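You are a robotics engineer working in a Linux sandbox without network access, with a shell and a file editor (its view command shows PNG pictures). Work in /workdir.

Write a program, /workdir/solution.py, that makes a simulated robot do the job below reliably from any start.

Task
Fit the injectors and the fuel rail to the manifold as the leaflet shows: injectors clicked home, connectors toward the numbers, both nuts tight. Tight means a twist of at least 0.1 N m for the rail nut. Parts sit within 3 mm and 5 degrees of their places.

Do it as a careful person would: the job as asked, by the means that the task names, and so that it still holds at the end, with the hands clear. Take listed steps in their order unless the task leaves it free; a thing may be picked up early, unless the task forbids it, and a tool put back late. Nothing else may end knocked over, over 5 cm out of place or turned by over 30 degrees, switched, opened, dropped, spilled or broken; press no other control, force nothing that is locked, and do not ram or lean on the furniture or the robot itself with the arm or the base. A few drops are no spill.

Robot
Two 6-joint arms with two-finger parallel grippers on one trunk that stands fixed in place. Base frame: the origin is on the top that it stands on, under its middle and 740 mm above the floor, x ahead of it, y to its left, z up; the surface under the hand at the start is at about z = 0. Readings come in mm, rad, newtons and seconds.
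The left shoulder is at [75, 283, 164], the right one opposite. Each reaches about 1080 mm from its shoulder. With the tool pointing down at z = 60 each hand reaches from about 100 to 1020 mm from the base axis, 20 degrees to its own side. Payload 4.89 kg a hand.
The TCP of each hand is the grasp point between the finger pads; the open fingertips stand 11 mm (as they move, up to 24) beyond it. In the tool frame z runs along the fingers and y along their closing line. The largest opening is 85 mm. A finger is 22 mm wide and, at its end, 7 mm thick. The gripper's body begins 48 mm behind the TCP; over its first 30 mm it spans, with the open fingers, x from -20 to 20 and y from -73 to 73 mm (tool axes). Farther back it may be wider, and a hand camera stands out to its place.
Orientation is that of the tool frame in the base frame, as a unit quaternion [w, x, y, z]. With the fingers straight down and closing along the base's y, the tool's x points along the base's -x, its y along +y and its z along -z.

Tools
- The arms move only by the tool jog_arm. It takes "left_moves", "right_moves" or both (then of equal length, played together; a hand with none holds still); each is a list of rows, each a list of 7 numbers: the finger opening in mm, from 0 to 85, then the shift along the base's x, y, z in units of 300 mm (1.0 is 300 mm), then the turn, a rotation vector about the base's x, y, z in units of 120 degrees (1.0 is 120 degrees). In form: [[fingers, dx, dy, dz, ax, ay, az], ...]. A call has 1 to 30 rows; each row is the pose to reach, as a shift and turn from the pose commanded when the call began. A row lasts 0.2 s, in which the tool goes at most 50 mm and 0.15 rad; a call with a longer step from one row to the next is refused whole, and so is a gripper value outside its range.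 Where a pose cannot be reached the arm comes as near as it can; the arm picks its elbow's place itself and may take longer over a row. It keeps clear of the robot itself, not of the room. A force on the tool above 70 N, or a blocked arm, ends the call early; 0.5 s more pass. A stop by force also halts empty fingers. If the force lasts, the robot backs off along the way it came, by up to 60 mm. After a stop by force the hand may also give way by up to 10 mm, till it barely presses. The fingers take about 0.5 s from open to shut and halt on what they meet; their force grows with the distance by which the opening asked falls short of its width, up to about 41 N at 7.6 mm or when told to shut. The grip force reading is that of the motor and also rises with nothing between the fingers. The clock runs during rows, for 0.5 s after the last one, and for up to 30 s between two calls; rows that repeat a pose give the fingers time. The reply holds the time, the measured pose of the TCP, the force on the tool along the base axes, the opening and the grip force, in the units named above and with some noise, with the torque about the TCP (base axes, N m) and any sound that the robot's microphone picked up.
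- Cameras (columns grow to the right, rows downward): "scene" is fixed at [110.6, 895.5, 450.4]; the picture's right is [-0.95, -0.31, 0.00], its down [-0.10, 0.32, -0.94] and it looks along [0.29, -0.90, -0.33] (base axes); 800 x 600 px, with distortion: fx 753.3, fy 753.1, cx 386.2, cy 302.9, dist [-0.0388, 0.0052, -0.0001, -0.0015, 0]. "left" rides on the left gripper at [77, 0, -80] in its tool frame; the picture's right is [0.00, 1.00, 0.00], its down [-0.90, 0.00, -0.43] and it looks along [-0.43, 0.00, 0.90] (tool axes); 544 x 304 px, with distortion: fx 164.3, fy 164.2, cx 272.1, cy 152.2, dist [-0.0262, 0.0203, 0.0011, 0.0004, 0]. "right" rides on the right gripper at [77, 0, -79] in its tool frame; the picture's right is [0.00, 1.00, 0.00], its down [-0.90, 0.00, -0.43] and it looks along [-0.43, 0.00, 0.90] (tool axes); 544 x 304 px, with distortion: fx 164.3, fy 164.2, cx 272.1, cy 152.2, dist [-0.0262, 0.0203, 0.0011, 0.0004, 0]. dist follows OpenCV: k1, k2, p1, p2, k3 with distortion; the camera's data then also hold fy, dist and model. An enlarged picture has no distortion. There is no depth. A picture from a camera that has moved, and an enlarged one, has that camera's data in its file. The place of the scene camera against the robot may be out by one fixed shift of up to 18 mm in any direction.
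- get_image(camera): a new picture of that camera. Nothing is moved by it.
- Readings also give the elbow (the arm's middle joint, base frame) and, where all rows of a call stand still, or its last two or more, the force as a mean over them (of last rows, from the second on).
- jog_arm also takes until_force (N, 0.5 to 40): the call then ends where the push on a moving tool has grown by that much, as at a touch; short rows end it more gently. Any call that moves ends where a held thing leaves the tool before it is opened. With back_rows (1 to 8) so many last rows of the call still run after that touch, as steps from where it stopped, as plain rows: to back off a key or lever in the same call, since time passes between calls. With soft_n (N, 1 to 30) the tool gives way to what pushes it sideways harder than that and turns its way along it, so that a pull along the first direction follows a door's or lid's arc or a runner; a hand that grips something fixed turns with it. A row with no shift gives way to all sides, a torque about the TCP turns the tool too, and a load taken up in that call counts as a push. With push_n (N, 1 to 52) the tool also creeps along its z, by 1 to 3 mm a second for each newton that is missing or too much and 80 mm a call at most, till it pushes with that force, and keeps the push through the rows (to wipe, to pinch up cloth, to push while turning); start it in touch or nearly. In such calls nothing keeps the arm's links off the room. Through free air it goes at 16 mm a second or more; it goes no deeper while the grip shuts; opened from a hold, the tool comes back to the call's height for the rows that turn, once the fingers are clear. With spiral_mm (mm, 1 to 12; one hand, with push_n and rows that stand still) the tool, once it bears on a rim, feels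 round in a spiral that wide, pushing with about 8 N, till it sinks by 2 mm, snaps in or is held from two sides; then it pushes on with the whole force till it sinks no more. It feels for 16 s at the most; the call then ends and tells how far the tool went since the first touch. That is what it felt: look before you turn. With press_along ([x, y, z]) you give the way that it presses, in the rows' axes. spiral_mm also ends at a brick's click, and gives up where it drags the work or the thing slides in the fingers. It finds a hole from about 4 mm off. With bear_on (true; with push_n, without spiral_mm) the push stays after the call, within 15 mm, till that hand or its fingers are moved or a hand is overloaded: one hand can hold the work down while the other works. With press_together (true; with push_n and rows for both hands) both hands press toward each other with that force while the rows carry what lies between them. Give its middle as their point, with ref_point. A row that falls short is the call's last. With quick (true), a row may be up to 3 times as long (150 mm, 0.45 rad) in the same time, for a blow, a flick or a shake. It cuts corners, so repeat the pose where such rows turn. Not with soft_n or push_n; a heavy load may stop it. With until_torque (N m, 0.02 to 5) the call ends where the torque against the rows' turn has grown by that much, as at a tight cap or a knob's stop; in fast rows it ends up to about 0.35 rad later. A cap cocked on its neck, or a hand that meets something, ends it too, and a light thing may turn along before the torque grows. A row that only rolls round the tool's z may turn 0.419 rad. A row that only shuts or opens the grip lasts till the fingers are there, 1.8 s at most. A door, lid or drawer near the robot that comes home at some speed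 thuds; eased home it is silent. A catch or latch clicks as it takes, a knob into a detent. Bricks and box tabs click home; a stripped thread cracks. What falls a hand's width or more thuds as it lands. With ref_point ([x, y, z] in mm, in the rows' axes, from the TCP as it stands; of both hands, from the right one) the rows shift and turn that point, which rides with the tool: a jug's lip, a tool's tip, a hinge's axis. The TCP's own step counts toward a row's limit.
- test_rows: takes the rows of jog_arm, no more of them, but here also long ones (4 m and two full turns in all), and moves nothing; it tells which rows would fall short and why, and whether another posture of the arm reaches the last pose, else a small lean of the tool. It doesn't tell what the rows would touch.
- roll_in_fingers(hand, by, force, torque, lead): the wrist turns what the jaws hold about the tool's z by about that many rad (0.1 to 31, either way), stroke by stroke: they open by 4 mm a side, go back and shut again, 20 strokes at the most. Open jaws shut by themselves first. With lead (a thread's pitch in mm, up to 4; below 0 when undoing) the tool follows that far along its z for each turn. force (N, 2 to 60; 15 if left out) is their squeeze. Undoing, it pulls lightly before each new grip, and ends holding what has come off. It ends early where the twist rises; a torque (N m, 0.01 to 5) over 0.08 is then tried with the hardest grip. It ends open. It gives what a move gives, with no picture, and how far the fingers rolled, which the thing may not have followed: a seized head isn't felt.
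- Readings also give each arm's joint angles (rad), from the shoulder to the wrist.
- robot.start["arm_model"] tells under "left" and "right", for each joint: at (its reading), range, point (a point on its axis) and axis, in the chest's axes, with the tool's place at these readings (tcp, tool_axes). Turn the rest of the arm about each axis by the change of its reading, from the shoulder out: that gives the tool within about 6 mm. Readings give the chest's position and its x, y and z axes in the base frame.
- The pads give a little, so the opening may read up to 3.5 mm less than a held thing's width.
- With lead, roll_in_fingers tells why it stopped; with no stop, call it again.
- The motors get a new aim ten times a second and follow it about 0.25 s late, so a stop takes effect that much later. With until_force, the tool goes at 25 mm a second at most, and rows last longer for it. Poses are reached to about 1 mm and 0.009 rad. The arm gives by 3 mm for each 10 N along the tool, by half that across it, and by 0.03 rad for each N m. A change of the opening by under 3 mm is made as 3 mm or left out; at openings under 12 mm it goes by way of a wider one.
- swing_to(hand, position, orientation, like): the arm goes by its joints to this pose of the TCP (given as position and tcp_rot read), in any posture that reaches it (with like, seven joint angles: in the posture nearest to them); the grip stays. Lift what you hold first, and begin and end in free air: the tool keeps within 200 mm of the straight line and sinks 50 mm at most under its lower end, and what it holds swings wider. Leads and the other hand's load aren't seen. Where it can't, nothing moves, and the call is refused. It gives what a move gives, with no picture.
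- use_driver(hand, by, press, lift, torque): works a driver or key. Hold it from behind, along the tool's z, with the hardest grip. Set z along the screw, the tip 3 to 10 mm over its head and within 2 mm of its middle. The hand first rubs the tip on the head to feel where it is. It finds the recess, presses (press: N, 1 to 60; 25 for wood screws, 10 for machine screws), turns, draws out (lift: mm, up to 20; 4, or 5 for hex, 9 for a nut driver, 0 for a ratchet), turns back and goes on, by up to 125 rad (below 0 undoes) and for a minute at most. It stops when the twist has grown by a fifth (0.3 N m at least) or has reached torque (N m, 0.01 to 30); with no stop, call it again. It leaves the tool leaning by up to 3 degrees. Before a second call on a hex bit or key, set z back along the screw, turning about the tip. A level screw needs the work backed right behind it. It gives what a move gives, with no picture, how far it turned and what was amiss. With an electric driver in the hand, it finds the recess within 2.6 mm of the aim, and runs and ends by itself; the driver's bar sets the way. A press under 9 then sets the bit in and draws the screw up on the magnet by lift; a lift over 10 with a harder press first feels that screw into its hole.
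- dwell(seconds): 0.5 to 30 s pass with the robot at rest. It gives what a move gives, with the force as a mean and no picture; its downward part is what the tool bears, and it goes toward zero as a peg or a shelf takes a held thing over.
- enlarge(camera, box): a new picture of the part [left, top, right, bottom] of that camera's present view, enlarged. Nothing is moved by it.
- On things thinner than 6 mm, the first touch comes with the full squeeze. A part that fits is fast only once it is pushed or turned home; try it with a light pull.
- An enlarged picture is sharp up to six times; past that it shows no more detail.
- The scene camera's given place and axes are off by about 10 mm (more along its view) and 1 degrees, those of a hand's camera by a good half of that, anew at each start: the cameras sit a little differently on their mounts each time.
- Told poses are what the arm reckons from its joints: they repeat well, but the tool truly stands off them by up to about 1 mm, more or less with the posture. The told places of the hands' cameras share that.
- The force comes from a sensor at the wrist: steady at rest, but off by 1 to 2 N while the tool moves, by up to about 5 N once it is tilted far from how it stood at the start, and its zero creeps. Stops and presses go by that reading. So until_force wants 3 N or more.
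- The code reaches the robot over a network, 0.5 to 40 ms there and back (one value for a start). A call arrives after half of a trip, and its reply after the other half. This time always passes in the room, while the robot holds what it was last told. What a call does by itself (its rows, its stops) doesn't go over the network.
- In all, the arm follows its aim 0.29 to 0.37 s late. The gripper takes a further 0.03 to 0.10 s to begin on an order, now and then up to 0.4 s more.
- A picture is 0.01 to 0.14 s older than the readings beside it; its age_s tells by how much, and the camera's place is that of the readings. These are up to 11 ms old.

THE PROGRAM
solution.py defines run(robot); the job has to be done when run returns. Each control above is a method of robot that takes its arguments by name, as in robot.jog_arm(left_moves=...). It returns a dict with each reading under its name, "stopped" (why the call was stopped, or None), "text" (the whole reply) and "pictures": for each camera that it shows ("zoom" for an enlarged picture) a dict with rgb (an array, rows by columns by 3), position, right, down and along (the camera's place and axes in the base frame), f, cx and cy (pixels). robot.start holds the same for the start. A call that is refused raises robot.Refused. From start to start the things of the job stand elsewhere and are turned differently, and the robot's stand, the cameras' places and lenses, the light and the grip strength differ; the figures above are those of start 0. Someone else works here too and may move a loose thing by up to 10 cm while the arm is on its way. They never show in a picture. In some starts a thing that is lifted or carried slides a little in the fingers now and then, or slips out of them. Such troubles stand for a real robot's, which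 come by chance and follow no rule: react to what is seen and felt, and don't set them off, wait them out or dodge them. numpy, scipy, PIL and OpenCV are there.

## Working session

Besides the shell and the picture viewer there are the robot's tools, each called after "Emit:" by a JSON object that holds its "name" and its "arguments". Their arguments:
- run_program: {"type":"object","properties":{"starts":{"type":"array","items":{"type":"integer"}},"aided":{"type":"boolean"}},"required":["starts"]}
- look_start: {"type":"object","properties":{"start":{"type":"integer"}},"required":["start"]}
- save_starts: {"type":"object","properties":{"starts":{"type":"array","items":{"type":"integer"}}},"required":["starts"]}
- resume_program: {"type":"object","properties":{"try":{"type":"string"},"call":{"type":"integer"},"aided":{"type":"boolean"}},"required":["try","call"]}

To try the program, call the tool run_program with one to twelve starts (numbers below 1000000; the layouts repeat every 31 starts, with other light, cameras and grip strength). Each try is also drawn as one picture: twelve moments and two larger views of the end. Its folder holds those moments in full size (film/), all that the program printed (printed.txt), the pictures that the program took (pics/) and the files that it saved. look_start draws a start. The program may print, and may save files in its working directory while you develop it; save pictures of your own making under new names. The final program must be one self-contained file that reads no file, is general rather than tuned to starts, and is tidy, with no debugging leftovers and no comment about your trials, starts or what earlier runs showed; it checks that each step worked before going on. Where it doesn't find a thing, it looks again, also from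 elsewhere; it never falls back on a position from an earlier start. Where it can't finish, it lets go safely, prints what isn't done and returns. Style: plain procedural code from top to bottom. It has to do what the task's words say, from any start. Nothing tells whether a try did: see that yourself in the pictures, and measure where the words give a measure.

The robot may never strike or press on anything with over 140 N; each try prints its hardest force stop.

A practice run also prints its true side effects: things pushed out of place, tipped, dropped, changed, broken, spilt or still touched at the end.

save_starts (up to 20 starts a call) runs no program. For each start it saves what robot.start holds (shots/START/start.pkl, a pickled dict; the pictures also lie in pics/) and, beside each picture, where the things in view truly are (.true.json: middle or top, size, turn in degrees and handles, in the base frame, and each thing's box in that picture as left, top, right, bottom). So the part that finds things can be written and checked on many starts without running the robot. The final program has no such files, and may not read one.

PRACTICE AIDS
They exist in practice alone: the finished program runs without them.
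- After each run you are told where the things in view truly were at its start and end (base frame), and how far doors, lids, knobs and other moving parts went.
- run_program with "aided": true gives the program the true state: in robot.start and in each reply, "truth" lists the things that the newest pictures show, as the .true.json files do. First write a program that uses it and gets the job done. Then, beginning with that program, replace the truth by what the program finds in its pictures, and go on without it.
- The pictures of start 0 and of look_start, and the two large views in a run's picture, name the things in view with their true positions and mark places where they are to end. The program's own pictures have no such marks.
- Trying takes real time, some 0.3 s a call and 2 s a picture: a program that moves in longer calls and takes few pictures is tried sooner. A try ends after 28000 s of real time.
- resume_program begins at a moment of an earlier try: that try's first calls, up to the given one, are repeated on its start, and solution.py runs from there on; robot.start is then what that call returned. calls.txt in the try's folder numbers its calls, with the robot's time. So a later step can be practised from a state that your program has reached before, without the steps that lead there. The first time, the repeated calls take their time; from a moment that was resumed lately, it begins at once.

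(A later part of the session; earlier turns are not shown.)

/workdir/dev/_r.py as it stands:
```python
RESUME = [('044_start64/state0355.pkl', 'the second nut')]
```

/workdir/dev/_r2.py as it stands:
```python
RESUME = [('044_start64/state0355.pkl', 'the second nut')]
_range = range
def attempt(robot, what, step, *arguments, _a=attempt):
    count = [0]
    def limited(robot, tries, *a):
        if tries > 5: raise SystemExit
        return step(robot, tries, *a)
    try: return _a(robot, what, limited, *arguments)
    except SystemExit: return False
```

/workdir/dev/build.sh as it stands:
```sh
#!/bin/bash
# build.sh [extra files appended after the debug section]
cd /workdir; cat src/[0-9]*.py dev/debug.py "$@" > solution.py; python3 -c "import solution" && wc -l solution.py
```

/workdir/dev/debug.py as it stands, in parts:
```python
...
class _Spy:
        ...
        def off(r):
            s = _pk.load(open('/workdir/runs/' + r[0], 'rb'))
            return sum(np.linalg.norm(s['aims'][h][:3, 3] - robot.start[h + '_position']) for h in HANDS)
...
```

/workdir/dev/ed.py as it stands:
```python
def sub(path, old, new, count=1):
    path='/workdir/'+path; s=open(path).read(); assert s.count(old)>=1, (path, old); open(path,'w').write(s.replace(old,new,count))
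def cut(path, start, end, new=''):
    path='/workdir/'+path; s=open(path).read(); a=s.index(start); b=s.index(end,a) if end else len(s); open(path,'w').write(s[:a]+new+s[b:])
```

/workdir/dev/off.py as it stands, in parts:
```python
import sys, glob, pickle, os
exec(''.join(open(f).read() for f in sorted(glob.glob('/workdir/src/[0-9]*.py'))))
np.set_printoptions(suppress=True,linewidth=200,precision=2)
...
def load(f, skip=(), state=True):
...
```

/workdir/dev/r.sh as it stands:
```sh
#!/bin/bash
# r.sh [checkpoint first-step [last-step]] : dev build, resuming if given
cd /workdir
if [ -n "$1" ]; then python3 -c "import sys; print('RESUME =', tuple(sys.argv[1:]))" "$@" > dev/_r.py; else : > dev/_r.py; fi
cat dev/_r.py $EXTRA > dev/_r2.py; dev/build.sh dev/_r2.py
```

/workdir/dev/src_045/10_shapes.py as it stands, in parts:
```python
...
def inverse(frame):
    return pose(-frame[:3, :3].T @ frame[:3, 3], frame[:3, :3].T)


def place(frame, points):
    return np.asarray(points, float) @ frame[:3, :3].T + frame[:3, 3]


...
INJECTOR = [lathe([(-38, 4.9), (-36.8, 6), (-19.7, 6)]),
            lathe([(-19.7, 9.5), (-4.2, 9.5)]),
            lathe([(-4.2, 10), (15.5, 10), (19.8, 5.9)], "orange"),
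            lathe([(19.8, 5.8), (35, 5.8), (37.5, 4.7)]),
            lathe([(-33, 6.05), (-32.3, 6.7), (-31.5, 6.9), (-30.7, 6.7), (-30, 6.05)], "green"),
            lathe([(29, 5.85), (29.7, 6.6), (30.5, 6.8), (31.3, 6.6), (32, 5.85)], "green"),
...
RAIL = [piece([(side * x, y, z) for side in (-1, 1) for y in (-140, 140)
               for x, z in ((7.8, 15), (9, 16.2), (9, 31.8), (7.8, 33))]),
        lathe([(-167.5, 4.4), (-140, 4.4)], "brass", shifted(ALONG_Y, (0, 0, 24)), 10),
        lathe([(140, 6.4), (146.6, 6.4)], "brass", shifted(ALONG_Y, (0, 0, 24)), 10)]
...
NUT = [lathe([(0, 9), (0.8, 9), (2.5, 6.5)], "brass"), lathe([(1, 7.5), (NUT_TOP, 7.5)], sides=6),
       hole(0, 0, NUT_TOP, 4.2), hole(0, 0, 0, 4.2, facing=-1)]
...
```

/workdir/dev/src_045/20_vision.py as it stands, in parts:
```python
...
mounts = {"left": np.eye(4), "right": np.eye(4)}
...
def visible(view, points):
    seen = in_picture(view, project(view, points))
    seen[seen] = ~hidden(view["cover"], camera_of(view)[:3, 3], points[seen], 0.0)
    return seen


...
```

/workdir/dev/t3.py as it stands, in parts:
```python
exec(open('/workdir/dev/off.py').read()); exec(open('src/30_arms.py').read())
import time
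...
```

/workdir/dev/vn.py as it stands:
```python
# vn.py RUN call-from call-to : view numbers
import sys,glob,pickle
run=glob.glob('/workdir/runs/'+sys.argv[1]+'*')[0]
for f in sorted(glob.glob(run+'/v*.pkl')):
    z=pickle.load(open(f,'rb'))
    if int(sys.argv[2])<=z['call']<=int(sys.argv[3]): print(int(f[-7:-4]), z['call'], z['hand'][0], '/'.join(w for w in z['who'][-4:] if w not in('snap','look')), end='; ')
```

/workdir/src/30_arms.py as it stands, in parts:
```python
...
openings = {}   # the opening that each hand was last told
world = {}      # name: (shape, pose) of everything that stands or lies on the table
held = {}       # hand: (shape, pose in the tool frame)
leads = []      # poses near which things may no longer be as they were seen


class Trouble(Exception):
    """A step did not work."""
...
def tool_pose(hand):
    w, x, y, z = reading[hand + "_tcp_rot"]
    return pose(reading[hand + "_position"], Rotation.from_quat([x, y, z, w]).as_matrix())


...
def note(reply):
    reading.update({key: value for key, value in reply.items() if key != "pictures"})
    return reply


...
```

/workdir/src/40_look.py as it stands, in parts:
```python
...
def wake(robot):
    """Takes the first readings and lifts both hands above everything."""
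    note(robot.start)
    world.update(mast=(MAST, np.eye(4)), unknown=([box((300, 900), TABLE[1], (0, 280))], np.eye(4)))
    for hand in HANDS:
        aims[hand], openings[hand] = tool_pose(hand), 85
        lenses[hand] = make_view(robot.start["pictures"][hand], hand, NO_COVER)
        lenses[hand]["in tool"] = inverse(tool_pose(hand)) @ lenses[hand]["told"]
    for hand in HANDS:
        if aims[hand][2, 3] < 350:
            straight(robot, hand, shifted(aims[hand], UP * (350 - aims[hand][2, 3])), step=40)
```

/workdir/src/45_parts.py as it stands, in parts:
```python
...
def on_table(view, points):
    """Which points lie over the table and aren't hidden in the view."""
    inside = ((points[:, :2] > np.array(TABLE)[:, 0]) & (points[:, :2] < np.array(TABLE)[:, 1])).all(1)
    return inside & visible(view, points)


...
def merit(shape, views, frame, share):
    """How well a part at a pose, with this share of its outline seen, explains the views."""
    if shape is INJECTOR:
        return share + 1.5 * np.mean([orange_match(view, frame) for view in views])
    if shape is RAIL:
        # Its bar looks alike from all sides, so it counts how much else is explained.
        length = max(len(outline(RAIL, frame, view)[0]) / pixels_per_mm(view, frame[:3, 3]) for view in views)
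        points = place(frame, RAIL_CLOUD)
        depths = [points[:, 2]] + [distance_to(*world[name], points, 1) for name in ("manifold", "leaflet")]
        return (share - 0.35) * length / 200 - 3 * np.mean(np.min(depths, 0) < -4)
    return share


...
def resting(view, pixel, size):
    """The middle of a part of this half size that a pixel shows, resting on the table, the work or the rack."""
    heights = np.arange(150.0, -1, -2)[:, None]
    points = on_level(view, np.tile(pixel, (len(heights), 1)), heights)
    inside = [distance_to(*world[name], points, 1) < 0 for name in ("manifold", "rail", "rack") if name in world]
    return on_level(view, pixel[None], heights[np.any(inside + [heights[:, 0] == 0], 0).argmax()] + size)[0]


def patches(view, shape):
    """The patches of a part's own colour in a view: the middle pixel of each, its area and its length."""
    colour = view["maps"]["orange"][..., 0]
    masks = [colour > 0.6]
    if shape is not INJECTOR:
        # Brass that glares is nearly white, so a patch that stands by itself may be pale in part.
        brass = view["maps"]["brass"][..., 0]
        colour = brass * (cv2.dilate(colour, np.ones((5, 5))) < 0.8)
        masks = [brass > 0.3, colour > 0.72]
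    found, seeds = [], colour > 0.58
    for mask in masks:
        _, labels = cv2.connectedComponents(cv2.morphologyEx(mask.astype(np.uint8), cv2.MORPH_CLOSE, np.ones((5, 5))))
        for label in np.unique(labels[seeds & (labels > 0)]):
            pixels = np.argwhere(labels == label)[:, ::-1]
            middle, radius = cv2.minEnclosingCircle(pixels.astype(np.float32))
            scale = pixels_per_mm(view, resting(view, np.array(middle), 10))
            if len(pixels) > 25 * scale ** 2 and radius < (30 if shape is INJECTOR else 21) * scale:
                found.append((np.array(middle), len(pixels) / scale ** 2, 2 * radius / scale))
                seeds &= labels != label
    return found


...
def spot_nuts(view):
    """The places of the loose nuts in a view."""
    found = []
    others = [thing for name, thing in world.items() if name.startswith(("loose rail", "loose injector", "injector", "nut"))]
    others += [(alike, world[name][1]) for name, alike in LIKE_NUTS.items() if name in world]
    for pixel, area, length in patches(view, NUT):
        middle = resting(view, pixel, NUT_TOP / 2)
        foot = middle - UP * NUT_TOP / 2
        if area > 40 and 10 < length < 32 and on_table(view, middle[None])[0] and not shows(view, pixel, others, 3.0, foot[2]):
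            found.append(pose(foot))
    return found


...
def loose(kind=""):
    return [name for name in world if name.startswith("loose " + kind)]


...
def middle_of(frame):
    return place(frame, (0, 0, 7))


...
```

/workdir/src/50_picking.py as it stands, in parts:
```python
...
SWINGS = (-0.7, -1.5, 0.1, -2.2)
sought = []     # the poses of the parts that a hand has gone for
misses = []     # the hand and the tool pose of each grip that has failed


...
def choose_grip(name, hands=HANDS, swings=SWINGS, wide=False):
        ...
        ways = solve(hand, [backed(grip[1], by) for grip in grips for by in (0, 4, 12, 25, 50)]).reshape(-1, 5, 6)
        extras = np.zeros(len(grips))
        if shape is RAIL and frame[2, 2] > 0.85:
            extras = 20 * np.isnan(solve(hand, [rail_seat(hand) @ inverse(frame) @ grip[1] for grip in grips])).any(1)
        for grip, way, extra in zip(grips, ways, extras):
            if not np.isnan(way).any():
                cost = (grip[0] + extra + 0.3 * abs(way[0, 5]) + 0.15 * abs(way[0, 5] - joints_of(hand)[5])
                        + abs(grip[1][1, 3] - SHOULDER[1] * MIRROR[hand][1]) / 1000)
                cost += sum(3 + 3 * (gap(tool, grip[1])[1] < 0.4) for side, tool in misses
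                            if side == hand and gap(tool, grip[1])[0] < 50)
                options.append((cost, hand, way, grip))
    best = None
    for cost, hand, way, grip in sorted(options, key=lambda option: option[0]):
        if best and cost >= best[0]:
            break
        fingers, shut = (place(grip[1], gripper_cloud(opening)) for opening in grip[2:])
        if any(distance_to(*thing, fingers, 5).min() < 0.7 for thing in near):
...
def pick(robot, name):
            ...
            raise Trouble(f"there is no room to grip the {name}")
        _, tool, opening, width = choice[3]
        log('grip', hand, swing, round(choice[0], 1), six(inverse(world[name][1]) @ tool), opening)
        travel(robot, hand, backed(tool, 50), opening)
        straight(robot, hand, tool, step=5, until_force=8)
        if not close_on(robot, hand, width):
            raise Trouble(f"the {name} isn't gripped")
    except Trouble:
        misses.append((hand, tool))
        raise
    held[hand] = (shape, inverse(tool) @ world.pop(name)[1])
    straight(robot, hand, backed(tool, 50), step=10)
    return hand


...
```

```bash
cd /workdir && grep -v "\] nut " runs/050_start64/log.txt | cut -c1-220 | head -40; python3 dev/vn.py 050_start64 355 440; cat dev/show.py
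```

```text
[c360 t892 r9] TROUBLE the second nut the loose nut 18 isn't where it was
[c373 t932 r38] any pose [ 279.77  105.94    7.01 -115.48   39.55   98.54] 0.33 0.32 T-me [ 1.8  9.9 10.1] yaw -16.0 tilt 101/99
[c373 t932 r38] confirm [278.29 120.05   6.89   3.95  -6.85  17.59] 0.32 0.26 [ 0.73  0.98 -0.18  3.62 -2.33  1.69] T-me [-1.5  0.6  2.2] yaw -16.0 tilt 101/8
[c373 t932 r38] TROUBLE the second nut the part has moved
[c399 t1000 r83] TROUBLE the second nut the loose nut 457 isn't where it was
[c413 t1038 r114] any pose [268.75 121.63  16.98  39.45  93.53  10.  ] 0.37 0.86 T-me [0.7 0.3 0.4] yaw -16.0 tilt 101/101
[c413 t1038 r114] confirm [268.75 121.67  17.06  39.88  93.31  10.13] 0.91 0.86 [-0.04  0.06 -0.03  0.13 -0.12  0.4 ] T-me [0.7 0.2 0.3] yaw -16.0 tilt 101/101
[c413 t1038 r116] sweep left 50 [-1.  0. -0.] [ 274.05  124.76   35.38 -100.29  100.29  -42.4 ]
[c419 t1066 r139]    jog_arm left {'until_force': 4} | stopped in row 19 (left hand): the force on the tool changed by as much as  | [] [267.2, 125.0, 43.6] F [1.3, -0.7, 2.1] M [0.02, 0.11, 0.07] op 0.0 28.9
[c419 t1071 r139]    off left [ -0.24  -1.12 -13.64  -0.17  -0.14  -0.12] F [1.3, -0.7, 2.1]
[c420 t1071 r144]    jog_arm left {'until_force': 8} |  | [] [216.9, 124.9, 42.9] F [2.4, 0.0, 0.0] M [0.01, 0.25, 0.02] op 0.0 28.9
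[c421 t1078 r145] TROUBLE the second nut there is no room to grip the loose nut 456
[c431 t1109 r167] TROUBLE the second nut the loose nut 458 isn't where it was
1 357 r limited/fit_nut/see_nut; 2 360 r pick/inspect; 3 362 r limited/fit_nut/see_nut; 4 366 l look_around/scan; 5 371 r pick/inspect; 6 373 r pick/inspect; 7 378 l limited/fit_nut/see_nut; 8 381 l survey/scan; 9 383 l survey/scan; 10 385 l survey/scan; 11 387 l survey/scan; 12 390 r survey/scan; 13 392 r survey/scan; 14 394 r survey/scan; 15 396 r survey/scan; 16 399 r pick/inspect; 17 404 l limited/fit_nut/see_nut; 18 408 r look_around/scan; 19 411 r pick/inspect; 20 413 r pick/inspect; 21 425 l limited/fit_nut/see_nut; 22 427 l look_around/scan; 23 431 r pick/inspect; # show.py RUN cols scale n1 n2 a-b ...   : views with the last fit drawn (n: no overlay)
exec(open('/workdir/dev/off.py').read())
run=glob.glob('/workdir/runs/'+sys.argv[1]+'*')[0]; cols=int(sys.argv[2]); sc=float(sys.argv[3]); ns=[]; plain=False
for a in sys.argv[4:]:
    if a=='n': plain=True
    elif '-' in a: ns+=range(int(a.split('-')[0]),int(a.split('-')[1])+1)
    else: ns.append(int(a))
F=fits(run) if os.path.exists(run+'/fits.pkl') else []
ims=[]
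for n in ns:
    if not os.path.exists(f'{run}/v{n:03d}.pkl'): continue
    v=load(f'{run}/v{n:03d}.pkl','all')
    own=[f for f in F if n in f[1] and f[0]!='?']
    items=[]; lab=f"{n} {v['hand'][0]} c{v['z']['call']} {'/'.join(w for w in v['z']['who'][-3:] if w not in ('snap','look'))}"
    if own and not plain:
        m=max(len(f[1]) for f in own); own=[f for f in own if len(f[1])==m]
        own=[f for f in own if f[1]==own[-1][1] and f[0]==own[-1][0]]; f=max(own,key=lambda f:f[4]); mounts.update(f[5]); items=[(globals()[f[0]],f[3])]; lab+=f' {f[4]:.2f}'
    ims.append(overlay(v,items,sc,lab))
sheet(ims,cols)
```

```bash
cd /workdir && python3 dev/show.py 050_start64 3 0.8 n 2 5 6 16 19 20 22 23
```

```text
(no output)
```

View /workdir/pics/a.png

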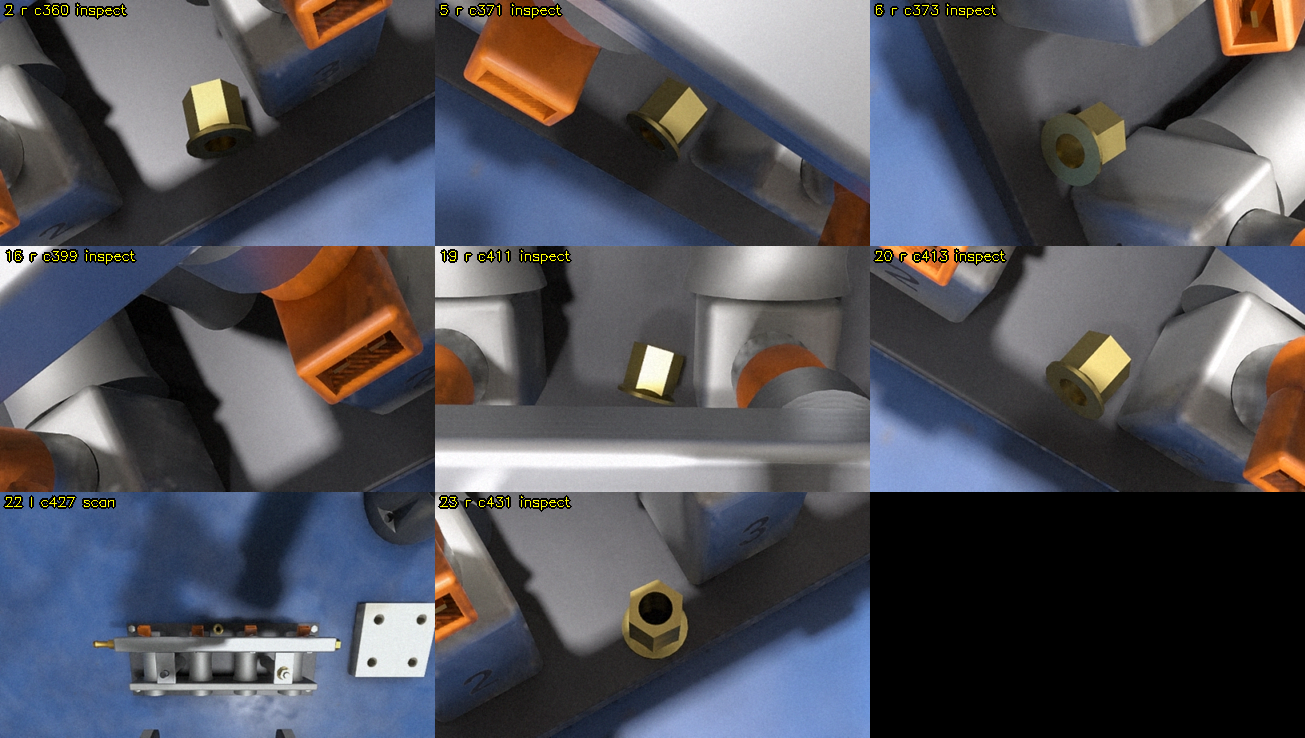

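```bash
cd /workdir && cat > dev/t39.py <<'EOF'
exec(open('/workdir/dev/off.py').read())
for n in (2,23):
    f=f'runs/050_start64/v{n:03d}.pkl'; v=load(f,'all'); print({k:T[:3,3].round() for k,(s,T) in world.items() if 'loose' in k})
    v=load(f,loose())
    for pixel,area,length in patches(v,NUT):
        m=resting(v,pixel,7); print(n,pixel,area,length,m,on_table(v,m[None]))
    print(len(spot_nuts(v)))
    cv2.imwrite(f'/tmp/b{n}.png',(np.hstack([v['maps']['brass'][...,0],v['maps']['orange'][...,0]])*255).astype(np.uint8))
cv2.imwrite('pics/a.png',np.vstack([cv2.imread(f'/tmp/b{n}.png') for n in (2,23)])[::2,::2])
EOF
python3 dev/t39.py
```

```text
{'loose nut 18': array([274., 120.,   8.])}
2 [390.79  30.57] 221.85576917080675 32.266495636818654 [270.75  94.23  57.  ] [False]
2 [  1. 174.] 261.45181588708965 39.489251967225265 [283.78 161.06  57.  ] [False]
2 [304.   158.36] 440.16673345563584 34.25551132810735 [269.96 114.51  15.  ] [ True]
0
{'loose nut 458': array([266., 122.,   8.])}
23 [283. 175.] 373.29755668230655 35.83957089642343 [260.93 121.91  15.  ] [ True]
0
```

```bash
cd /workdir && python3 - <<'EOF'
import sys; sys.path.insert(0,'dev')
from ed import sub, cut
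sub('src/45_parts.py','radius < (30 if shape is INJECTOR else 21) * scale','radius < (30 if shape is INJECTOR else 21 if shape is RAIL else 16) * scale')
sub('src/45_parts.py','area > 40 and 10 < length < 32 and','area > 40 and length > 10 and')
EOF
python3 dev/t39.py; cat > dev/t40.py <<'EOF'
# nut detection in all survey/scan/inspect views against the truth, old and new code
import sys,glob
src=sys.argv[1]
exec(open('/workdir/dev/off.py').read().replace('/workdir/src/','/workdir/'+src+'/'))
tp=fp=fn=0
for run in sorted(glob.glob('runs/039_*')+glob.glob('runs/044_start4[3-79]')+glob.glob('runs/044_start6*')):
    for f in sorted(glob.glob(run+'/v*.pkl')):
        z=pickle.load(open(f,'rb'))
        if 'scan' not in z['who'] or not any(n.startswith(('rail','loose rail')) for n in z['world']): continue
        v=load(f,'all'); v=load(f,loose())
        T=[np.array(t['centre']) for t in z['truth'] if 'nut' in t['name']]
        T=[t for t in T if not any(n.startswith('nut') and np.linalg.norm(w[1][:3,3]-t)<15 for n,w in world.items())]
        S=[middle_of(s) for s in spot_nuts(v)]
        for t in T:
            if any(np.linalg.norm((s-t)[:2])<20 for s in S): tp+=1
            elif visible(v,t[None])[0]: fn+=1
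        for s in S:
            if not any(np.linalg.norm((s-t)[:2])<20 for t in T): fp+=1; print('FP',f,s.round(),place(inverse(world['manifold'][1]),s).round()) if len(sys.argv)>2 else 0
print(src,tp,fp,fn)
EOF
python3 dev/t40.py dev/src_045 > /tmp/a.txt & python3 dev/t40.py src v | tail -30; wait; cat /tmp/a.txt
```

```text
{'loose nut 18': array([274., 120.,   8.])}
2 [265.95 148.22] 187.25732207447425 20.388406738992597 [275.77 120.32  15.  ] [ True]
1
{'loose nut 458': array([266., 122.,   8.])}
23 [274.5 159.5] 243.05186114889864 20.25912140728756 [264.64 121.81  15.  ] [ True]
1
FP runs/039_start37/v067.pkl [ -7. 311.   7.] [-242.  380.    7.]
FP runs/044_start44/v114.pkl [386.  97.  55.] [ 52. -33.  55.]
FP runs/044_start47/v061.pkl [239.  48.   7.] [-97. -82.   7.]
FP runs/044_start47/v125.pkl [346.  23. 105.] [  10. -108.  105.]
FP runs/044_start49/v164.pkl [319.  99.  15.] [34. 18. 15.]
FP runs/044_start49/v192.pkl [127.   3.   7.] [-159.  -77.    7.]
FP runs/044_start62/v172.pkl [332. 166. 135.] [ -2. 136. 135.]
FP runs/044_start62/v175.pkl [344. 159. 135.] [ 10. 129. 135.]
FP runs/044_start62/v202.pkl [347. 165. 135.] [ 12. 135. 135.]
FP runs/044_start68/v126.pkl [ 254. -126.   15.] [ 18. -56.  15.]
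FP runs/044_start68/v142.pkl [ 243. -177.  105.] [   8. -107.  105.]
FP runs/044_start68/v142.pkl [ 245. -113.  109.] [  9. -43. 109.]
FP runs/044_start68/v159.pkl [ 245. -112.  113.] [ 10. -43. 113.]
FP runs/044_start69/v113.pkl [345. 271. 135.] [  9. 140. 135.]
FP runs/044_start69/v133.pkl [346. 176. 105.] [ 11.  45. 105.]
FP runs/044_start69/v137.pkl [343. 271. 135.] [  7. 140. 135.]
FP runs/044_start69/v149.pkl [345. 271. 135.] [  9. 140. 135.]
src 297 17 11
dev/src_045 225 4 72
```

```bash
cd /workdir && dev/r.sh && df -h . | tail -1 && du -sh runs
```

```text
2055 solution.py
/dev/vda        252G  6.8G   75G   9% /
5.3G	runs
```

Emit:
{"name": "run_program", "arguments": {"starts": [93,94,95,96,97,98,99,100,101,102,103,104], "aided": true}}

```text
start 93: the program ran to its end; ended at 1036 s after 351 calls; force stops 0; side effects: none; picture: runs/051_start93/film.png
truly, at the start (base frame, mm): fuel rail middle [186.0, -211.0, 17.0], turned 163.0 degrees; orange injector middle [451.0, 99.0, 13.0], turned 21.0 degrees; orange injector middle [437.0, 299.0, 9.0], turned -36.0 degrees; orange injector middle [153.0, 325.0, 9.0], turned -148.0 degrees; orange injector middle [298.0, 72.0, 15.0], turned -169.0 degrees; rail nut middle [553.0, -346.0, 7.0], turned 148.0 degrees; rail nut middle [461.0, -59.0, 7.0], turned -126.0 degrees; fuel rail leaflet middle [612.0, 178.0, 133.0], turned -92.0 degrees
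truly, at the end (base frame, mm): fuel rail middle [354.0, 19.0, 113.0], turned -90.0 degrees; orange injector middle [328.0, -84.0, 72.0], turned -90.0 degrees; orange injector middle [328.0, -8.0, 72.0], turned -90.0 degrees; orange injector middle [328.0, 68.0, 72.0], turned -90.0 degrees; orange injector middle [328.0, 144.0, 72.0], turned -91.0 degrees; rail nut middle [371.0, -46.0, 137.0], turned -112.0 degrees; rail nut middle [371.0, 106.0, 137.0], turned -52.0 degrees; fuel rail leaflet middle [612.0, 178.0, 133.0], turned -92.0 degrees
the first injector: the injector can't be passed on as it is held
the third injector: the part has turned in the hand
Done.

start 94: the program ran to its end; ended at 1028 s after 356 calls; force stops 0; side effects: none; picture: runs/051_start94/film.png
truly, at the start (base frame, mm): fuel rail middle [404.0, -295.0, 17.0], turned 62.0 degrees; orange injector middle [224.0, 73.0, 9.0], turned -49.0 degrees; orange injector middle [318.0, -42.0, 17.0], turned -104.0 degrees; orange injector middle [317.0, 419.0, 9.0], turned 67.0 degrees; orange injector middle [179.0, 214.0, 9.0], turned 53.0 degrees; rail nut middle [200.0, -79.0, 7.0], turned -75.0 degrees; rail nut middle [248.0, -98.0, 7.0], turned -66.0 degrees; fuel rail leaflet middle [637.0, 123.0, 133.0], turned -98.0 degrees
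truly, at the end (base frame, mm): fuel rail middle [354.0, 19.0, 113.0], turned -90.0 degrees; orange injector middle [328.0, 144.0, 72.0], turned -91.0 degrees; orange injector middle [328.0, -84.0, 72.0], turned -90.0 degrees; orange injector middle [328.0, -8.0, 72.0], turned -89.0 degrees; orange injector middle [328.0, 68.0, 72.0], turned -90.0 degrees; rail nut middle [371.0, -46.0, 137.0], turned 13.0 degrees; rail nut middle [371.0, 106.0, 137.0], turned 10.0 degrees; fuel rail leaflet middle [637.0, 123.0, 133.0], turned -98.0 degrees
the first injector: the injector can't be passed on as it is held
Done.

start 95: the program ran to its end; ended at 926 s after 331 calls; force stops 0; side effects: none; picture: runs/051_start95/film.png
truly, at the start (base frame, mm): fuel rail middle [299.0, -195.0, 17.0], turned 31.0 degrees; orange injector middle [426.0, 516.0, 9.0], turned -60.0 degrees; orange injector middle [416.0, 396.0, 9.0], turned -56.0 degrees; orange injector middle [176.0, 196.0, 9.0], turned -109.0 degrees; orange injector middle [437.0, 132.0, 9.0], turned -170.0 degrees; rail nut middle [387.0, -51.0, 7.0], turned 148.0 degrees; rail nut middle [205.0, 67.0, 7.0], turned 38.0 degrees; fuel rail leaflet middle [603.0, 148.0, 133.0], turned -87.0 degrees
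truly, at the end (base frame, mm): fuel rail middle [304.0, 120.0, 113.0], turned -90.0 degrees; orange injector middle [278.0, 168.0, 72.0], turned -91.0 degrees; orange injector middle [278.0, 92.0, 72.0], turned -91.0 degrees; orange injector middle [278.0, 244.0, 72.0], turned -90.0 degrees; orange injector middle [278.0, 16.0, 72.0], turned -91.0 degrees; rail nut middle [321.0, 206.0, 137.0], turned 67.0 degrees
Done.

start 96: the program ran to its end; ended at 1041 s after 370 calls; force stops 0; side effects: none; picture: runs/051_start96/film.png
truly, at the start (base frame, mm): fuel rail middle [326.0, -313.0, 17.0], turned -145.0 degrees; orange injector middle [331.0, 29.0, 17.0], turned -100.0 degrees; orange injector middle [499.0, 168.0, 9.0], turned -88.0 degrees; orange injector middle [219.0, 157.0, 9.0], turned 96.0 degrees; orange injector middle [199.0, 351.0, 9.0], turned -70.0 degrees; rail nut middle [477.0, -70.0, 7.0], turned 18.0 degrees; rail nut middle [247.0, -113.0, 7.0], turned -114.0 degrees; fuel rail leaflet middle [655.0, 120.0, 133.0], turned -90.0 degrees
truly, at the end (base frame, mm): fuel rail middle [354.0, 19.0, 113.0], turned -90.0 degrees; orange injector middle [328.0, -84.0, 72.0], turned -90.0 degrees; orange injector middle [328.0, 68.0, 72.0], turned -90.0 degrees; orange injector middle [328.0, -8.0, 72.0], turned -90.0 degrees; orange injector middle [328.0, 144.0, 72.0], turned -90.0 degrees; rail nut middle [371.0, -46.0, 137.0], turned 70.0 degrees; rail nut middle [371.0, 106.0, 137.0], turned -52.0 degrees
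the first injector: the injector can't be passed on as it is held
the fourth injector: the part has slipped out of the right hand
Done.

start 97: the program ran to its end; ended at 1109 s after 392 calls; force stops 0; side effects: none; picture: runs/051_start97/film.png
truly, at the start (base frame, mm): fuel rail middle [437.0, -241.0, 17.0], turned -102.0 degrees; orange injector middle [84.0, 298.0, 9.0], turned 64.0 degrees; orange injector middle [455.0, 197.0, 10.0], turned 3.0 degrees; orange injector middle [276.0, 416.0, 9.0], turned -1.0 degrees; orange injector middle [230.0, 119.0, 9.0], turned -3.0 degrees; rail nut middle [307.0, -250.0, 7.0], turned -100.0 degrees; rail nut middle [218.0, 2.0, 7.0], turned 123.0 degrees; fuel rail leaflet middle [630.0, 27.0, 133.0], turned -93.0 degrees
truly, at the end (base frame, mm): fuel rail middle [354.0, 19.0, 113.0], turned -90.0 degrees; orange injector middle [328.0, 144.0, 72.0], turned -90.0 degrees; orange injector middle [328.0, -8.0, 72.0], turned -90.0 degrees; orange injector middle [328.0, 68.0, 72.0], turned -90.0 degrees; orange injector middle [328.0, -84.0, 72.0], turned -90.0 degrees; rail nut middle [371.0, -46.0, 137.0], turned 68.0 degrees; rail nut middle [371.0, 106.0, 137.0], turned -172.0 degrees
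the first injector: the part has moved
the first injector: the part has slipped out of the left hand
the second injector: the injector can't be passed on as it is held
the fourth injector: the loose injector 3 isn't where it was
the second nut: the part has slipped out of the right hand
Done.

start 98: the program ran to its end; ended at 1077 s after 370 calls; force stops 0; side effects: none; picture: runs/051_start98/film.png
truly, at the start (base frame, mm): fuel rail middle [247.0, -213.0, 17.0], turned 106.0 degrees; orange injector middle [300.0, 34.0, 14.0], turned 179.0 degrees; orange injector middle [225.0, 96.0, 9.0], turned 41.0 degrees; orange injector middle [203.0, 198.0, 9.0], turned -152.0 degrees; orange injector middle [114.0, 249.0, 9.0], turned 1.0 degrees; rail nut middle [528.0, -41.0, 7.0], turned 170.0 degrees; rail nut middle [241.0, -13.0, 7.0], turned 31.0 degrees; fuel rail leaflet middle [553.0, 208.0, 133.0], turned -91.0 degrees
truly, at the end (base frame, mm): fuel rail middle [354.0, 19.0, 113.0], turned -90.0 degrees; orange injector middle [328.0, 144.0, 72.0], turned -90.0 degrees; orange injector middle [328.0, -8.0, 72.0], turned -90.0 degrees; orange injector middle [328.0, -84.0, 72.0], turned -90.0 degrees; orange injector middle [328.0, 68.0, 72.0], turned -90.0 degrees; rail nut middle [371.0, -46.0, 137.0], turned -169.0 degrees; rail nut middle [371.0, 106.0, 137.0], turned 130.0 degrees; fuel rail leaflet middle [553.0, 208.0, 133.0], turned -91.0 degrees
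the first injector: the part has moved
the rail: the loose rail 0 isn't where it was
Done.

start 99: the program ran to its end; ended at 1032 s after 344 calls; force stops 0; side effects: none; picture: runs/051_start99/film.png
truly, at the start (base frame, mm): fuel rail middle [374.0, -423.0, 17.0], turned -83.0 degrees; orange injector middle [57.0, 274.0, 9.0], turned 126.0 degrees; orange injector middle [388.0, -125.0, 9.0], turned -48.0 degrees; orange injector middle [243.0, 298.0, 9.0], turned -103.0 degrees; orange injector middle [286.0, 364.0, 9.0], turned 26.0 degrees; rail nut middle [166.0, -376.0, 7.0], turned -107.0 degrees; rail nut middle [204.0, -334.0, 7.0], turned -168.0 degrees
truly, at the end (base frame, mm): fuel rail middle [255.0, -81.0, 113.0], turned -90.0 degrees; orange injector middle [228.0, -32.0, 72.0], turned -90.0 degrees; orange injector middle [228.0, 44.0, 72.0], turned -90.0 degrees; orange injector middle [228.0, -184.0, 72.0], turned -91.0 degrees; orange injector middle [228.0, -108.0, 72.0], turned -90.0 degrees; rail nut middle [271.0, 6.0, 137.0], turned 128.0 degrees
the second injector: the injector can't be passed on as it is held
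Done.

start 100: the program ran to its end; ended at 1210 s after 437 calls; force stops 0; side effects: none; picture: runs/051_start100/film.png
truly, at the start (base frame, mm): fuel rail middle [239.0, -259.0, 17.0], turned -153.0 degrees; orange injector middle [200.0, 288.0, 9.0], turned 85.0 degrees; orange injector middle [359.0, 294.0, 17.0], turned 70.0 degrees; orange injector middle [259.0, 322.0, 9.0], turned 139.0 degrees; orange injector middle [212.0, 365.0, 9.0], turned 48.0 degrees; rail nut middle [473.0, 84.0, 7.0], turned -108.0 degrees; rail nut middle [224.0, 80.0, 7.0], turned 41.0 degrees; fuel rail leaflet middle [634.0, 112.0, 133.0], turned -80.0 degrees
truly, at the end (base frame, mm): fuel rail middle [354.0, 119.0, 113.0], turned -90.0 degrees; orange injector middle [328.0, 92.0, 72.0], turned -90.0 degrees; orange injector middle [328.0, 244.0, 72.0], turned -90.0 degrees; orange injector middle [328.0, 168.0, 72.0], turned -90.0 degrees; orange injector middle [328.0, 16.0, 72.0], turned -90.0 degrees; rail nut middle [371.0, 206.0, 137.0], turned -53.0 degrees; rail nut middle [371.0, 54.0, 137.0], turned -50.0 degrees; fuel rail leaflet middle [634.0, 112.0, 133.0], turned -80.0 degrees
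the first injector: the part has slipped out of the left hand
the first injector: the injector can't be passed on as it is held
the fourth injector: the injector can't be passed on as it is held
the fourth injector: the part has slipped out of the right hand
the fourth injector: the part has turned in the hand
the first nut: the part has moved
Done.

start 101: the program ran to its end; ended at 924 s after 329 calls; force stops 0; side effects: none; picture: runs/051_start101/film.png
truly, at the start (base frame, mm): fuel rail middle [382.0, -344.0, 17.0], turned -164.0 degrees; orange injector middle [215.0, 100.0, 9.0], turned -95.0 degrees; orange injector middle [199.0, -21.0, 9.0], turned 69.0 degrees; orange injector middle [417.0, 207.0, 13.0], turned 87.0 degrees; orange injector middle [458.0, 258.0, 9.0], turned -28.0 degrees; rail nut middle [487.0, -199.0, 7.0], turned 67.0 degrees; rail nut middle [240.0, -155.0, 7.0], turned -96.0 degrees; fuel rail leaflet middle [669.0, -18.0, 133.0], turned -90.0 degrees
truly, at the end (base frame, mm): fuel rail middle [354.0, 19.0, 113.0], turned -90.0 degrees; orange injector middle [328.0, -84.0, 72.0], turned -90.0 degrees; orange injector middle [328.0, 144.0, 72.0], turned -91.0 degrees; orange injector middle [328.0, -8.0, 72.0], turned -90.0 degrees; orange injector middle [328.0, 68.0, 72.0], turned -90.0 degrees; rail nut middle [371.0, -46.0, 137.0], turned -168.0 degrees; rail nut middle [371.0, 106.0, 137.0], turned -50.0 degrees
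Done.

start 102: the program ran to its end; ended at 1016 s after 363 calls; force stops 0; side effects: none; picture: runs/051_start102/film.png
truly, at the start (base frame, mm): fuel rail middle [255.0, -248.0, 17.0], turned 47.0 degrees; orange injector middle [241.0, 457.0, 9.0], turned -102.0 degrees; orange injector middle [244.0, -15.0, 12.0], turned 164.0 degrees; orange injector middle [432.0, 168.0, 9.0], turned 135.0 degrees; orange injector middle [475.0, 317.0, 9.0], turned 90.0 degrees; rail nut middle [202.0, 70.0, 7.0], turned 97.0 degrees; rail nut middle [455.0, -91.0, 7.0], turned -154.0 degrees; fuel rail leaflet middle [602.0, 30.0, 133.0], turned -94.0 degrees
truly, at the end (base frame, mm): fuel rail middle [304.0, 19.0, 113.0], turned -90.0 degrees; orange injector middle [278.0, 144.0, 72.0], turned -90.0 degrees; orange injector middle [278.0, 68.0, 72.0], turned -90.0 degrees; orange injector middle [278.0, -84.0, 72.0], turned -90.0 degrees; rail nut middle [321.0, 106.0, 137.0], turned 8.0 degrees; rail nut middle [321.0, -46.0, 137.0], turned -50.0 degrees
the first injector: the injector has turned in the hand
the fourth injector: the right hand stopped short: None
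Done.

start 103: the program ran to its end; ended at 999 s after 351 calls; force stops 0; side effects: none; picture: runs/051_start103/film.png
truly, at the start (base frame, mm): fuel rail middle [255.0, -202.0, 17.0], turned 37.0 degrees; orange injector middle [481.0, 251.0, 9.0], turned 151.0 degrees; orange injector middle [291.0, 149.0, 14.0], turned 160.0 degrees; orange injector middle [232.0, 555.0, 9.0], turned 74.0 degrees; orange injector middle [451.0, 423.0, 9.0], turned 138.0 degrees; rail nut middle [133.0, 2.0, 7.0], turned 21.0 degrees; rail nut middle [576.0, -210.0, 7.0], turned -138.0 degrees; fuel rail leaflet middle [657.0, 93.0, 133.0], turned -96.0 degrees
truly, at the end (base frame, mm): fuel rail middle [354.0, 119.0, 113.0], turned -90.0 degrees; orange injector middle [328.0, 92.0, 72.0], turned -89.0 degrees; orange injector middle [328.0, 16.0, 72.0], turned -90.0 degrees; orange injector middle [328.0, 168.0, 72.0], turned -91.0 degrees; orange injector middle [328.0, 244.0, 72.0], turned -91.0 degrees; rail nut middle [371.0, 206.0, 137.0], turned -170.0 degrees; rail nut middle [371.0, 54.0, 137.0], turned -49.0 degrees
the third injector: the loose injector 3 isn't gripped
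the fourth injector: the loose injector 3 isn't where it was
Done.

start 104: the program ran to its end; ended at 946 s after 339 calls; force stops 0; side effects: none; picture: runs/051_start104/film.png
truly, at the start (base frame, mm): fuel rail middle [381.0, -275.0, 17.0], turned -122.0 degrees; orange injector middle [262.0, 280.0, 17.0], turned 105.0 degrees; orange injector middle [77.0, 239.0, 9.0], turned -118.0 degrees; orange injector middle [394.0, 272.0, 16.0], turned -9.0 degrees; orange injector middle [163.0, 220.0, 9.0], turned 163.0 degrees; rail nut middle [228.0, 172.0, 7.0], turned 36.0 degrees; rail nut middle [162.0, 126.0, 7.0], turned -122.0 degrees; fuel rail leaflet middle [599.0, 196.0, 133.0], turned -94.0 degrees
truly, at the end (base frame, mm): fuel rail middle [304.0, 119.0, 113.0], turned -90.0 degrees; orange injector middle [278.0, 244.0, 72.0], turned -89.0 degrees; orange injector middle [278.0, 92.0, 72.0], turned -90.0 degrees; orange injector middle [278.0, 16.0, 72.0], turned -90.0 degrees; orange injector middle [278.0, 168.0, 72.0], turned -90.0 degrees; rail nut middle [321.0, 206.0, 137.0], turned 131.0 degrees; rail nut middle [321.0, 54.0, 137.0], turned 132.0 degrees; fuel rail leaflet middle [599.0, 196.0, 133.0], turned -94.0 degrees
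the fourth injector: the part has moved
the fourth injector: the loose injector 2 isn't where it was
Done.
```

```bash
cd /workdir && for s in 95 99 102; do grep "\] last" runs/051_start$s/log.txt | cut -c1-170; done; grep -B7 "stopped short\|has turned" runs/051_start102/log.txt | cut -c1-260; ls runs/045_start93/pics | sed -n '1,8p'
```

```text
[c325 t925 r1043] last injector 1 [ 0.52 -0.11 -0.09 -0.01  0.07 -0.04] 0.85 T-me [-0.2 -0.8  0.1] yaw -90.0 tilt 0/0
[c326 t925 r1043] last injector 4 [ 0.36 -0.38 -0.2   0.04  0.06 -0.04] 1.0 T-me [-0.1 -0.6  0.2] yaw -91.0 tilt 0/0
[c327 t925 r1044] last injector 3 [ 0.57 -0.39 -0.16  0.1   0.08 -0.22] 1.0 T-me [-0.1 -0.6  0.2] yaw -91.0 tilt 0/0
[c328 t925 r1044] last injector 2 [ 0.79 -0.58 -0.11  0.03  0.08 -0.27] 0.97 T-me [-0.1 -0.8  0.1] yaw -91.0 tilt 0/0
[c329 t925 r1045] last rail [-0.68  0.84 -0.27 -0.17 -0.41  0.14] 0.74 T-me [ 0.  -0.6  0.1] yaw -90.0 tilt 0/0
[c330 t925 r1046] last nut 2 [-0.35  0.43 -0.21 -0.19 -0.01 -0.01] 0.87 T-me [ 0.  -0.6 -0.3] yaw 129.0 tilt 0/0
[c331 t925 r1046] last nut 1 [-0.13  0.02 -0.03  0.04  0.02 -0.02] 0.83 T-me [-0.2 -0.7  0.4] yaw 67.0 tilt 0/0
[c338 t1031 r1220] last injector 1 [ 0.06 -0.35  0.06 -0.02 -0.02  0.04] 0.76 T-me [-0.6 -0.1 -0.1] yaw -90.0 tilt 0/0
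[c339 t1031 r1220] last injector 4 [-0.08 -1.23 -0.35 -0.02  0.06 -0.22] 0.76 T-me [-1.2  0.7  0.4] yaw -91.0 tilt 0/0
[c340 t1031 r1221] last injector 2 [ 0.04 -0.3   0.01  0.06  0.01  0.04] 0.78 T-me [-0.7 -0.  -0. ] yaw -90.0 tilt 0/0
[c341 t1031 r1221] last injector 3 [-0.07 -0.03  0.02 -0.01 -0.   -0.16] 0.86 T-me [-0.9  0.2 -0. ] yaw -90.0 tilt 0/0
[c342 t1031 r1222] last rail [-0.25  1.12  0.29  0.15  0.01 -0.06] 0.8 T-me [ 0.5  0.3 -0.3] yaw -90.0 tilt 0/0
[c343 t1031 r1223] last nut 2 [ 1.08  0.8  -0.   -0.13  0.15 -0.  ] 0.93 T-me [-0.8  0.4  0.4] yaw -111.0 tilt 0/0
[c344 t1031 r1223] last nut 1 [-0.1   0.16  0.03 -0.04 -0.02 -0.  ] 0.76 T-me [-0.2  0.1 -0.1] yaw 128.0 tilt 0/0
[c357 t1015 r1168] last injector 1 [-0.17 -0.55  0.21 -0.05 -0.05  0.04] 1.0 T-me [-0.6 -0.8 -0.2] yaw -90.0 tilt 0/0
[c358 t1015 r1168] last injector 2 [-0.14 -0.51  0.11 -0.02 -0.1  -0.13] 0.97 T-me [-0.5 -0.8 -0.1] yaw -90.0 tilt 0/0
[c359 t1015 r1169] last injector 4 [-0.15 -0.69 -0.15 -0.1  -0.01  0.01] 0.98 T-me [-0.7 -0.3  0.2] yaw -90.0 tilt 0/0
[c360 t1015 r1169] last injector 3 [-0.08 -0.74 -0.03  0.01 -0.02 -0.22] 0.98 T-me [-0.6 -0.4  0. ] yaw -90.0 tilt 0/0
[c361 t1015 r1170] last rail [-0.57  0.74  0.02 -0.15  0.15 -0.11] 0.85 T-me [-0.  -0.9  0. ] yaw -90.0 tilt 0/0
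[c362 t1015 r1170] last nut 2 [ 0.7   0.37  0.1  -0.08  0.1   0.03] 0.96 T-me [-0.3 -0.4  0.2] yaw -50.0 tilt 0/0
[c363 t1015 r1171] last nut 1 [ 0.04  0.27  0.2  -0.06  0.07 -0.  ] 0.95 T-me [-0.1 -0.5 -0.2] yaw 8.0 tilt 0/0
[c84 t188 r364]    jog_arm left {'until_force': 8} |  | [] [338.7, 99.1, 210.7] F [-0.4, 1.4, 2.6] M [0.28, -0.15, 0.1] op 32.4 0.0
[c85 t192 r366] both [-0.1, 1.8, 2.6] [-0.3, -1.1, -2.1] 19.5 18.7
[c92 t210 r391] measured [ 0.01 -0.22 -0.71 -0.28  0.01  0.09] 0.78 T-me [-0.2  0.5  0.5] yaw -90.0 tilt 0/0
[c94 t212 r395]    jog_arm left {'until_force': 6} | stopped in row 11 (left hand): the force on the tool changed by as much as  | [] [285.7, 144.0, 97.1] F [0.6, 1.2, 1.4] M [-0.16, 0.12, 0.01] op 19.1 46.4
[c94 t214 r395]    off left [-0.39 -0.32 -7.04 -0.14 -0.21 -0.19] F [0.6, 1.2, 1.4]
[c94 t214 r395] touch [-0.47  0.22  1.04 -0.14  0.21  0.19]
[c96 t214 r400] measured [-0.23 -0.04 -0.24  0.27 -0.35 -7.26] 0.82 T-me [-1.1  0.1  0.2] yaw -98.0 tilt 0/0
[c96 t214 r400] TROUBLE the first injector the injector has turned in the hand
--
[c195 t415 r641]    off right [-2.05 -0.19 -1.3  -0.19  0.37  0.35] F [0.7, -0.6, 0.3]
[c196 t415 r643] confirm [242.46 464.59   9.76  66.95 -75.47 -82.03] 0.82 0.8 [ 0.25 -0.31 -0.11 -0.51 -0.08  0.81] T-me [-0.  -0.8 -0.1] yaw -102.0 tilt 90/89
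[c196 t415 r643] grip right 0.1 1.3 [ -1.49  16.58 -16.82  73.52 -67.22  72.72] 32
[c197 t416 r644]    off right [-2.02  0.16 -1.78  0.11 -0.01  0.43] F [0.3, -0.6, -0.2]
[c198 t417 r645]    off right [-2.02  0.16 -1.68  0.11 -0.01  0.43] F [0.3, -0.6, 0.0]
[c199 t417 r645]    jog_arm right {'until_force': 8} |  | ["right hand out of reach, approached as far as the arm can: row 5 (row 5: the arm would meet the robot's body; short by 5.0 mm and 0.0 rad)"] [261.2, 460.4, 58.8] F [0.3, -0.8, 0.4] M [0.13, 0.04, 0.02
[c199 t419 r645]    off right [ -2.2   -0.21 -32.58   0.11  -0.01   0.32] F [0.3, -0.8, 0.4]
[c199 t419 r645] TROUBLE the fourth injector the right hand stopped short: None
000_left.json
000_left.png
000_right.json
000_right.png
000_scene.json
000_scene.png
004_zoom.json
004_zoom.png
```

```bash
cd /workdir && cat > dev/raw.py <<'EOF'
# raw.py RUN c0 c1 cols scale : the program's pictures between two calls
import sys,glob,cv2,numpy as np
run='/workdir/runs/'+sys.argv[1]; c0,c1,cols=map(int,sys.argv[2:5]); sc=float(sys.argv[5])
calls=[l.split() for l in open(run+'/calls.txt')]; E=[(int(c[0]),c[1]) for c in calls if c[3]=='enlarge']
P=sorted(glob.glob(run+'/pics/*_zoom.png')); print(len(E),len(P))
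ims=[]
for (c,t),p in zip(E,P):
    if c0<=c<=c1:
        im=cv2.resize(cv2.imread(p),None,fx=sc,fy=sc,interpolation=cv2.INTER_AREA)
        cv2.putText(im,f'c{c} {t}',(3,12),0,.4,(0,0,0),3); cv2.putText(im,f'c{c} {t}',(3,12),0,.4,(0,255,255),1); ims.append(im)
H,W=ims[0].shape[:2]; o=np.zeros((-(-len(ims)//cols)*H,cols*W,3),np.uint8)
for k,i in enumerate(ims): r,c=divmod(k,cols); o[r*H:r*H+i.shape[0],c*W:c*W+i.shape[1]]=i[:H,:W]
cv2.imwrite('/workdir/pics/a.png',o)
EOF
python3 dev/raw.py 045_start93 175 300 6 0.42
```

```text
137 137
```

View /workdir/pics/a.png

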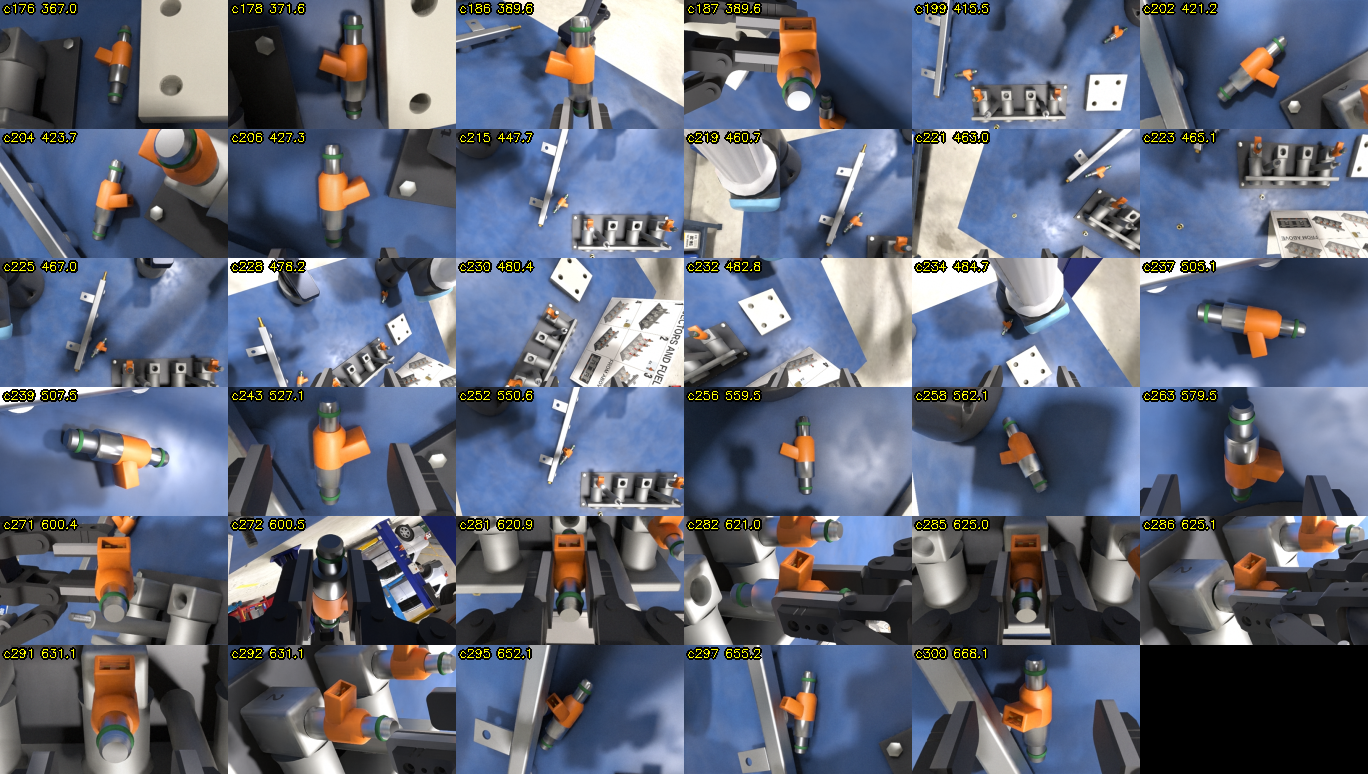

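```bash
cd /workdir && grep -h "TROUBLE" runs/0[2-5]*/log.txt | grep "stopped short" | sed -E 's/.*stopped short//; s/[0-9]+//g' | cut -c1-100 | sort | uniq -c; python3 - <<'EOF'
import sys; sys.path.insert(0,'dev')
from ed import sub, cut
sub('src/50_picking.py','''sought = []     # the poses of the parts that a hand has gone for
misses = []     # the hand and the tool pose of each grip that has failed
''','')
sub('src/30_arms.py','''leads = []      # poses near which things may no longer be as they were seen
''','''leads = []      # poses near which things may no longer be as they were seen
sought = []     # the poses of the parts that a hand has gone for
fumbles = []    # the hand and the tool pose of each grip that has failed
''')
sub('src/50_picking.py','for side, tool in misses','for side, tool in fumbles')
sub('src/50_picking.py','misses.append((hand, tool))','fumbles.append((hand, tool))')
sub('src/40_look.py','''    note(robot.start)
''','''    for record in (world, held, manifolds, leads, sought, fumbles):
        record.clear()
    note(robot.start)
''')
sub('src/40_look.py','aims[hand], openings[hand] = tool_pose(hand), 85','aims[hand], openings[hand], mounts[hand] = tool_pose(hand), 85, np.eye(4)')
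EOF
for f in src/*.py; do printf "%s: " $f; tail -c 3 $f | xxd -p | tr '\n' ' '; head -c 3 $f | xxd -p; done; python3 -m pyflakes --version; python3 -m pycodestyle --version; dev/r.sh
```

```text
      5 : None
      3 : stopped in row  (left hand): the force on the tool changed by as much as was asked; the commanded 
      6 : stopped in row  (right hand): the force on the tool changed by as much as was asked; the commanded
src/10_shapes.py: src/20_vision.py: src/30_arms.py: src/40_look.py: src/45_parts.py: src/50_picking.py: src/52_fitting.py: src/55_injectors.py: src/60_rail.py: src/65_nuts.py: src/70_run.py: 2057 solution.pybash: xxd: command not found
bash: xxd: command not found
bash: xxd: command not found
bash: xxd: command not found
bash: xxd: command not found
bash: xxd: command not found
bash: xxd: command not found
bash: xxd: command not found
bash: xxd: command not found
bash: xxd: command not found
bash: xxd: command not found
bash: xxd: command not found
bash: xxd: command not found
bash: xxd: command not found
bash: xxd: command not found
bash: xxd: command not found
bash: xxd: command not found
bash: xxd: command not found
bash: xxd: command not found
bash: xxd: command not found
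bash: xxd: command not found
bash: xxd: command not found
python3.13: No module named pyflakes
python3.13: No module named pycodestyle
```

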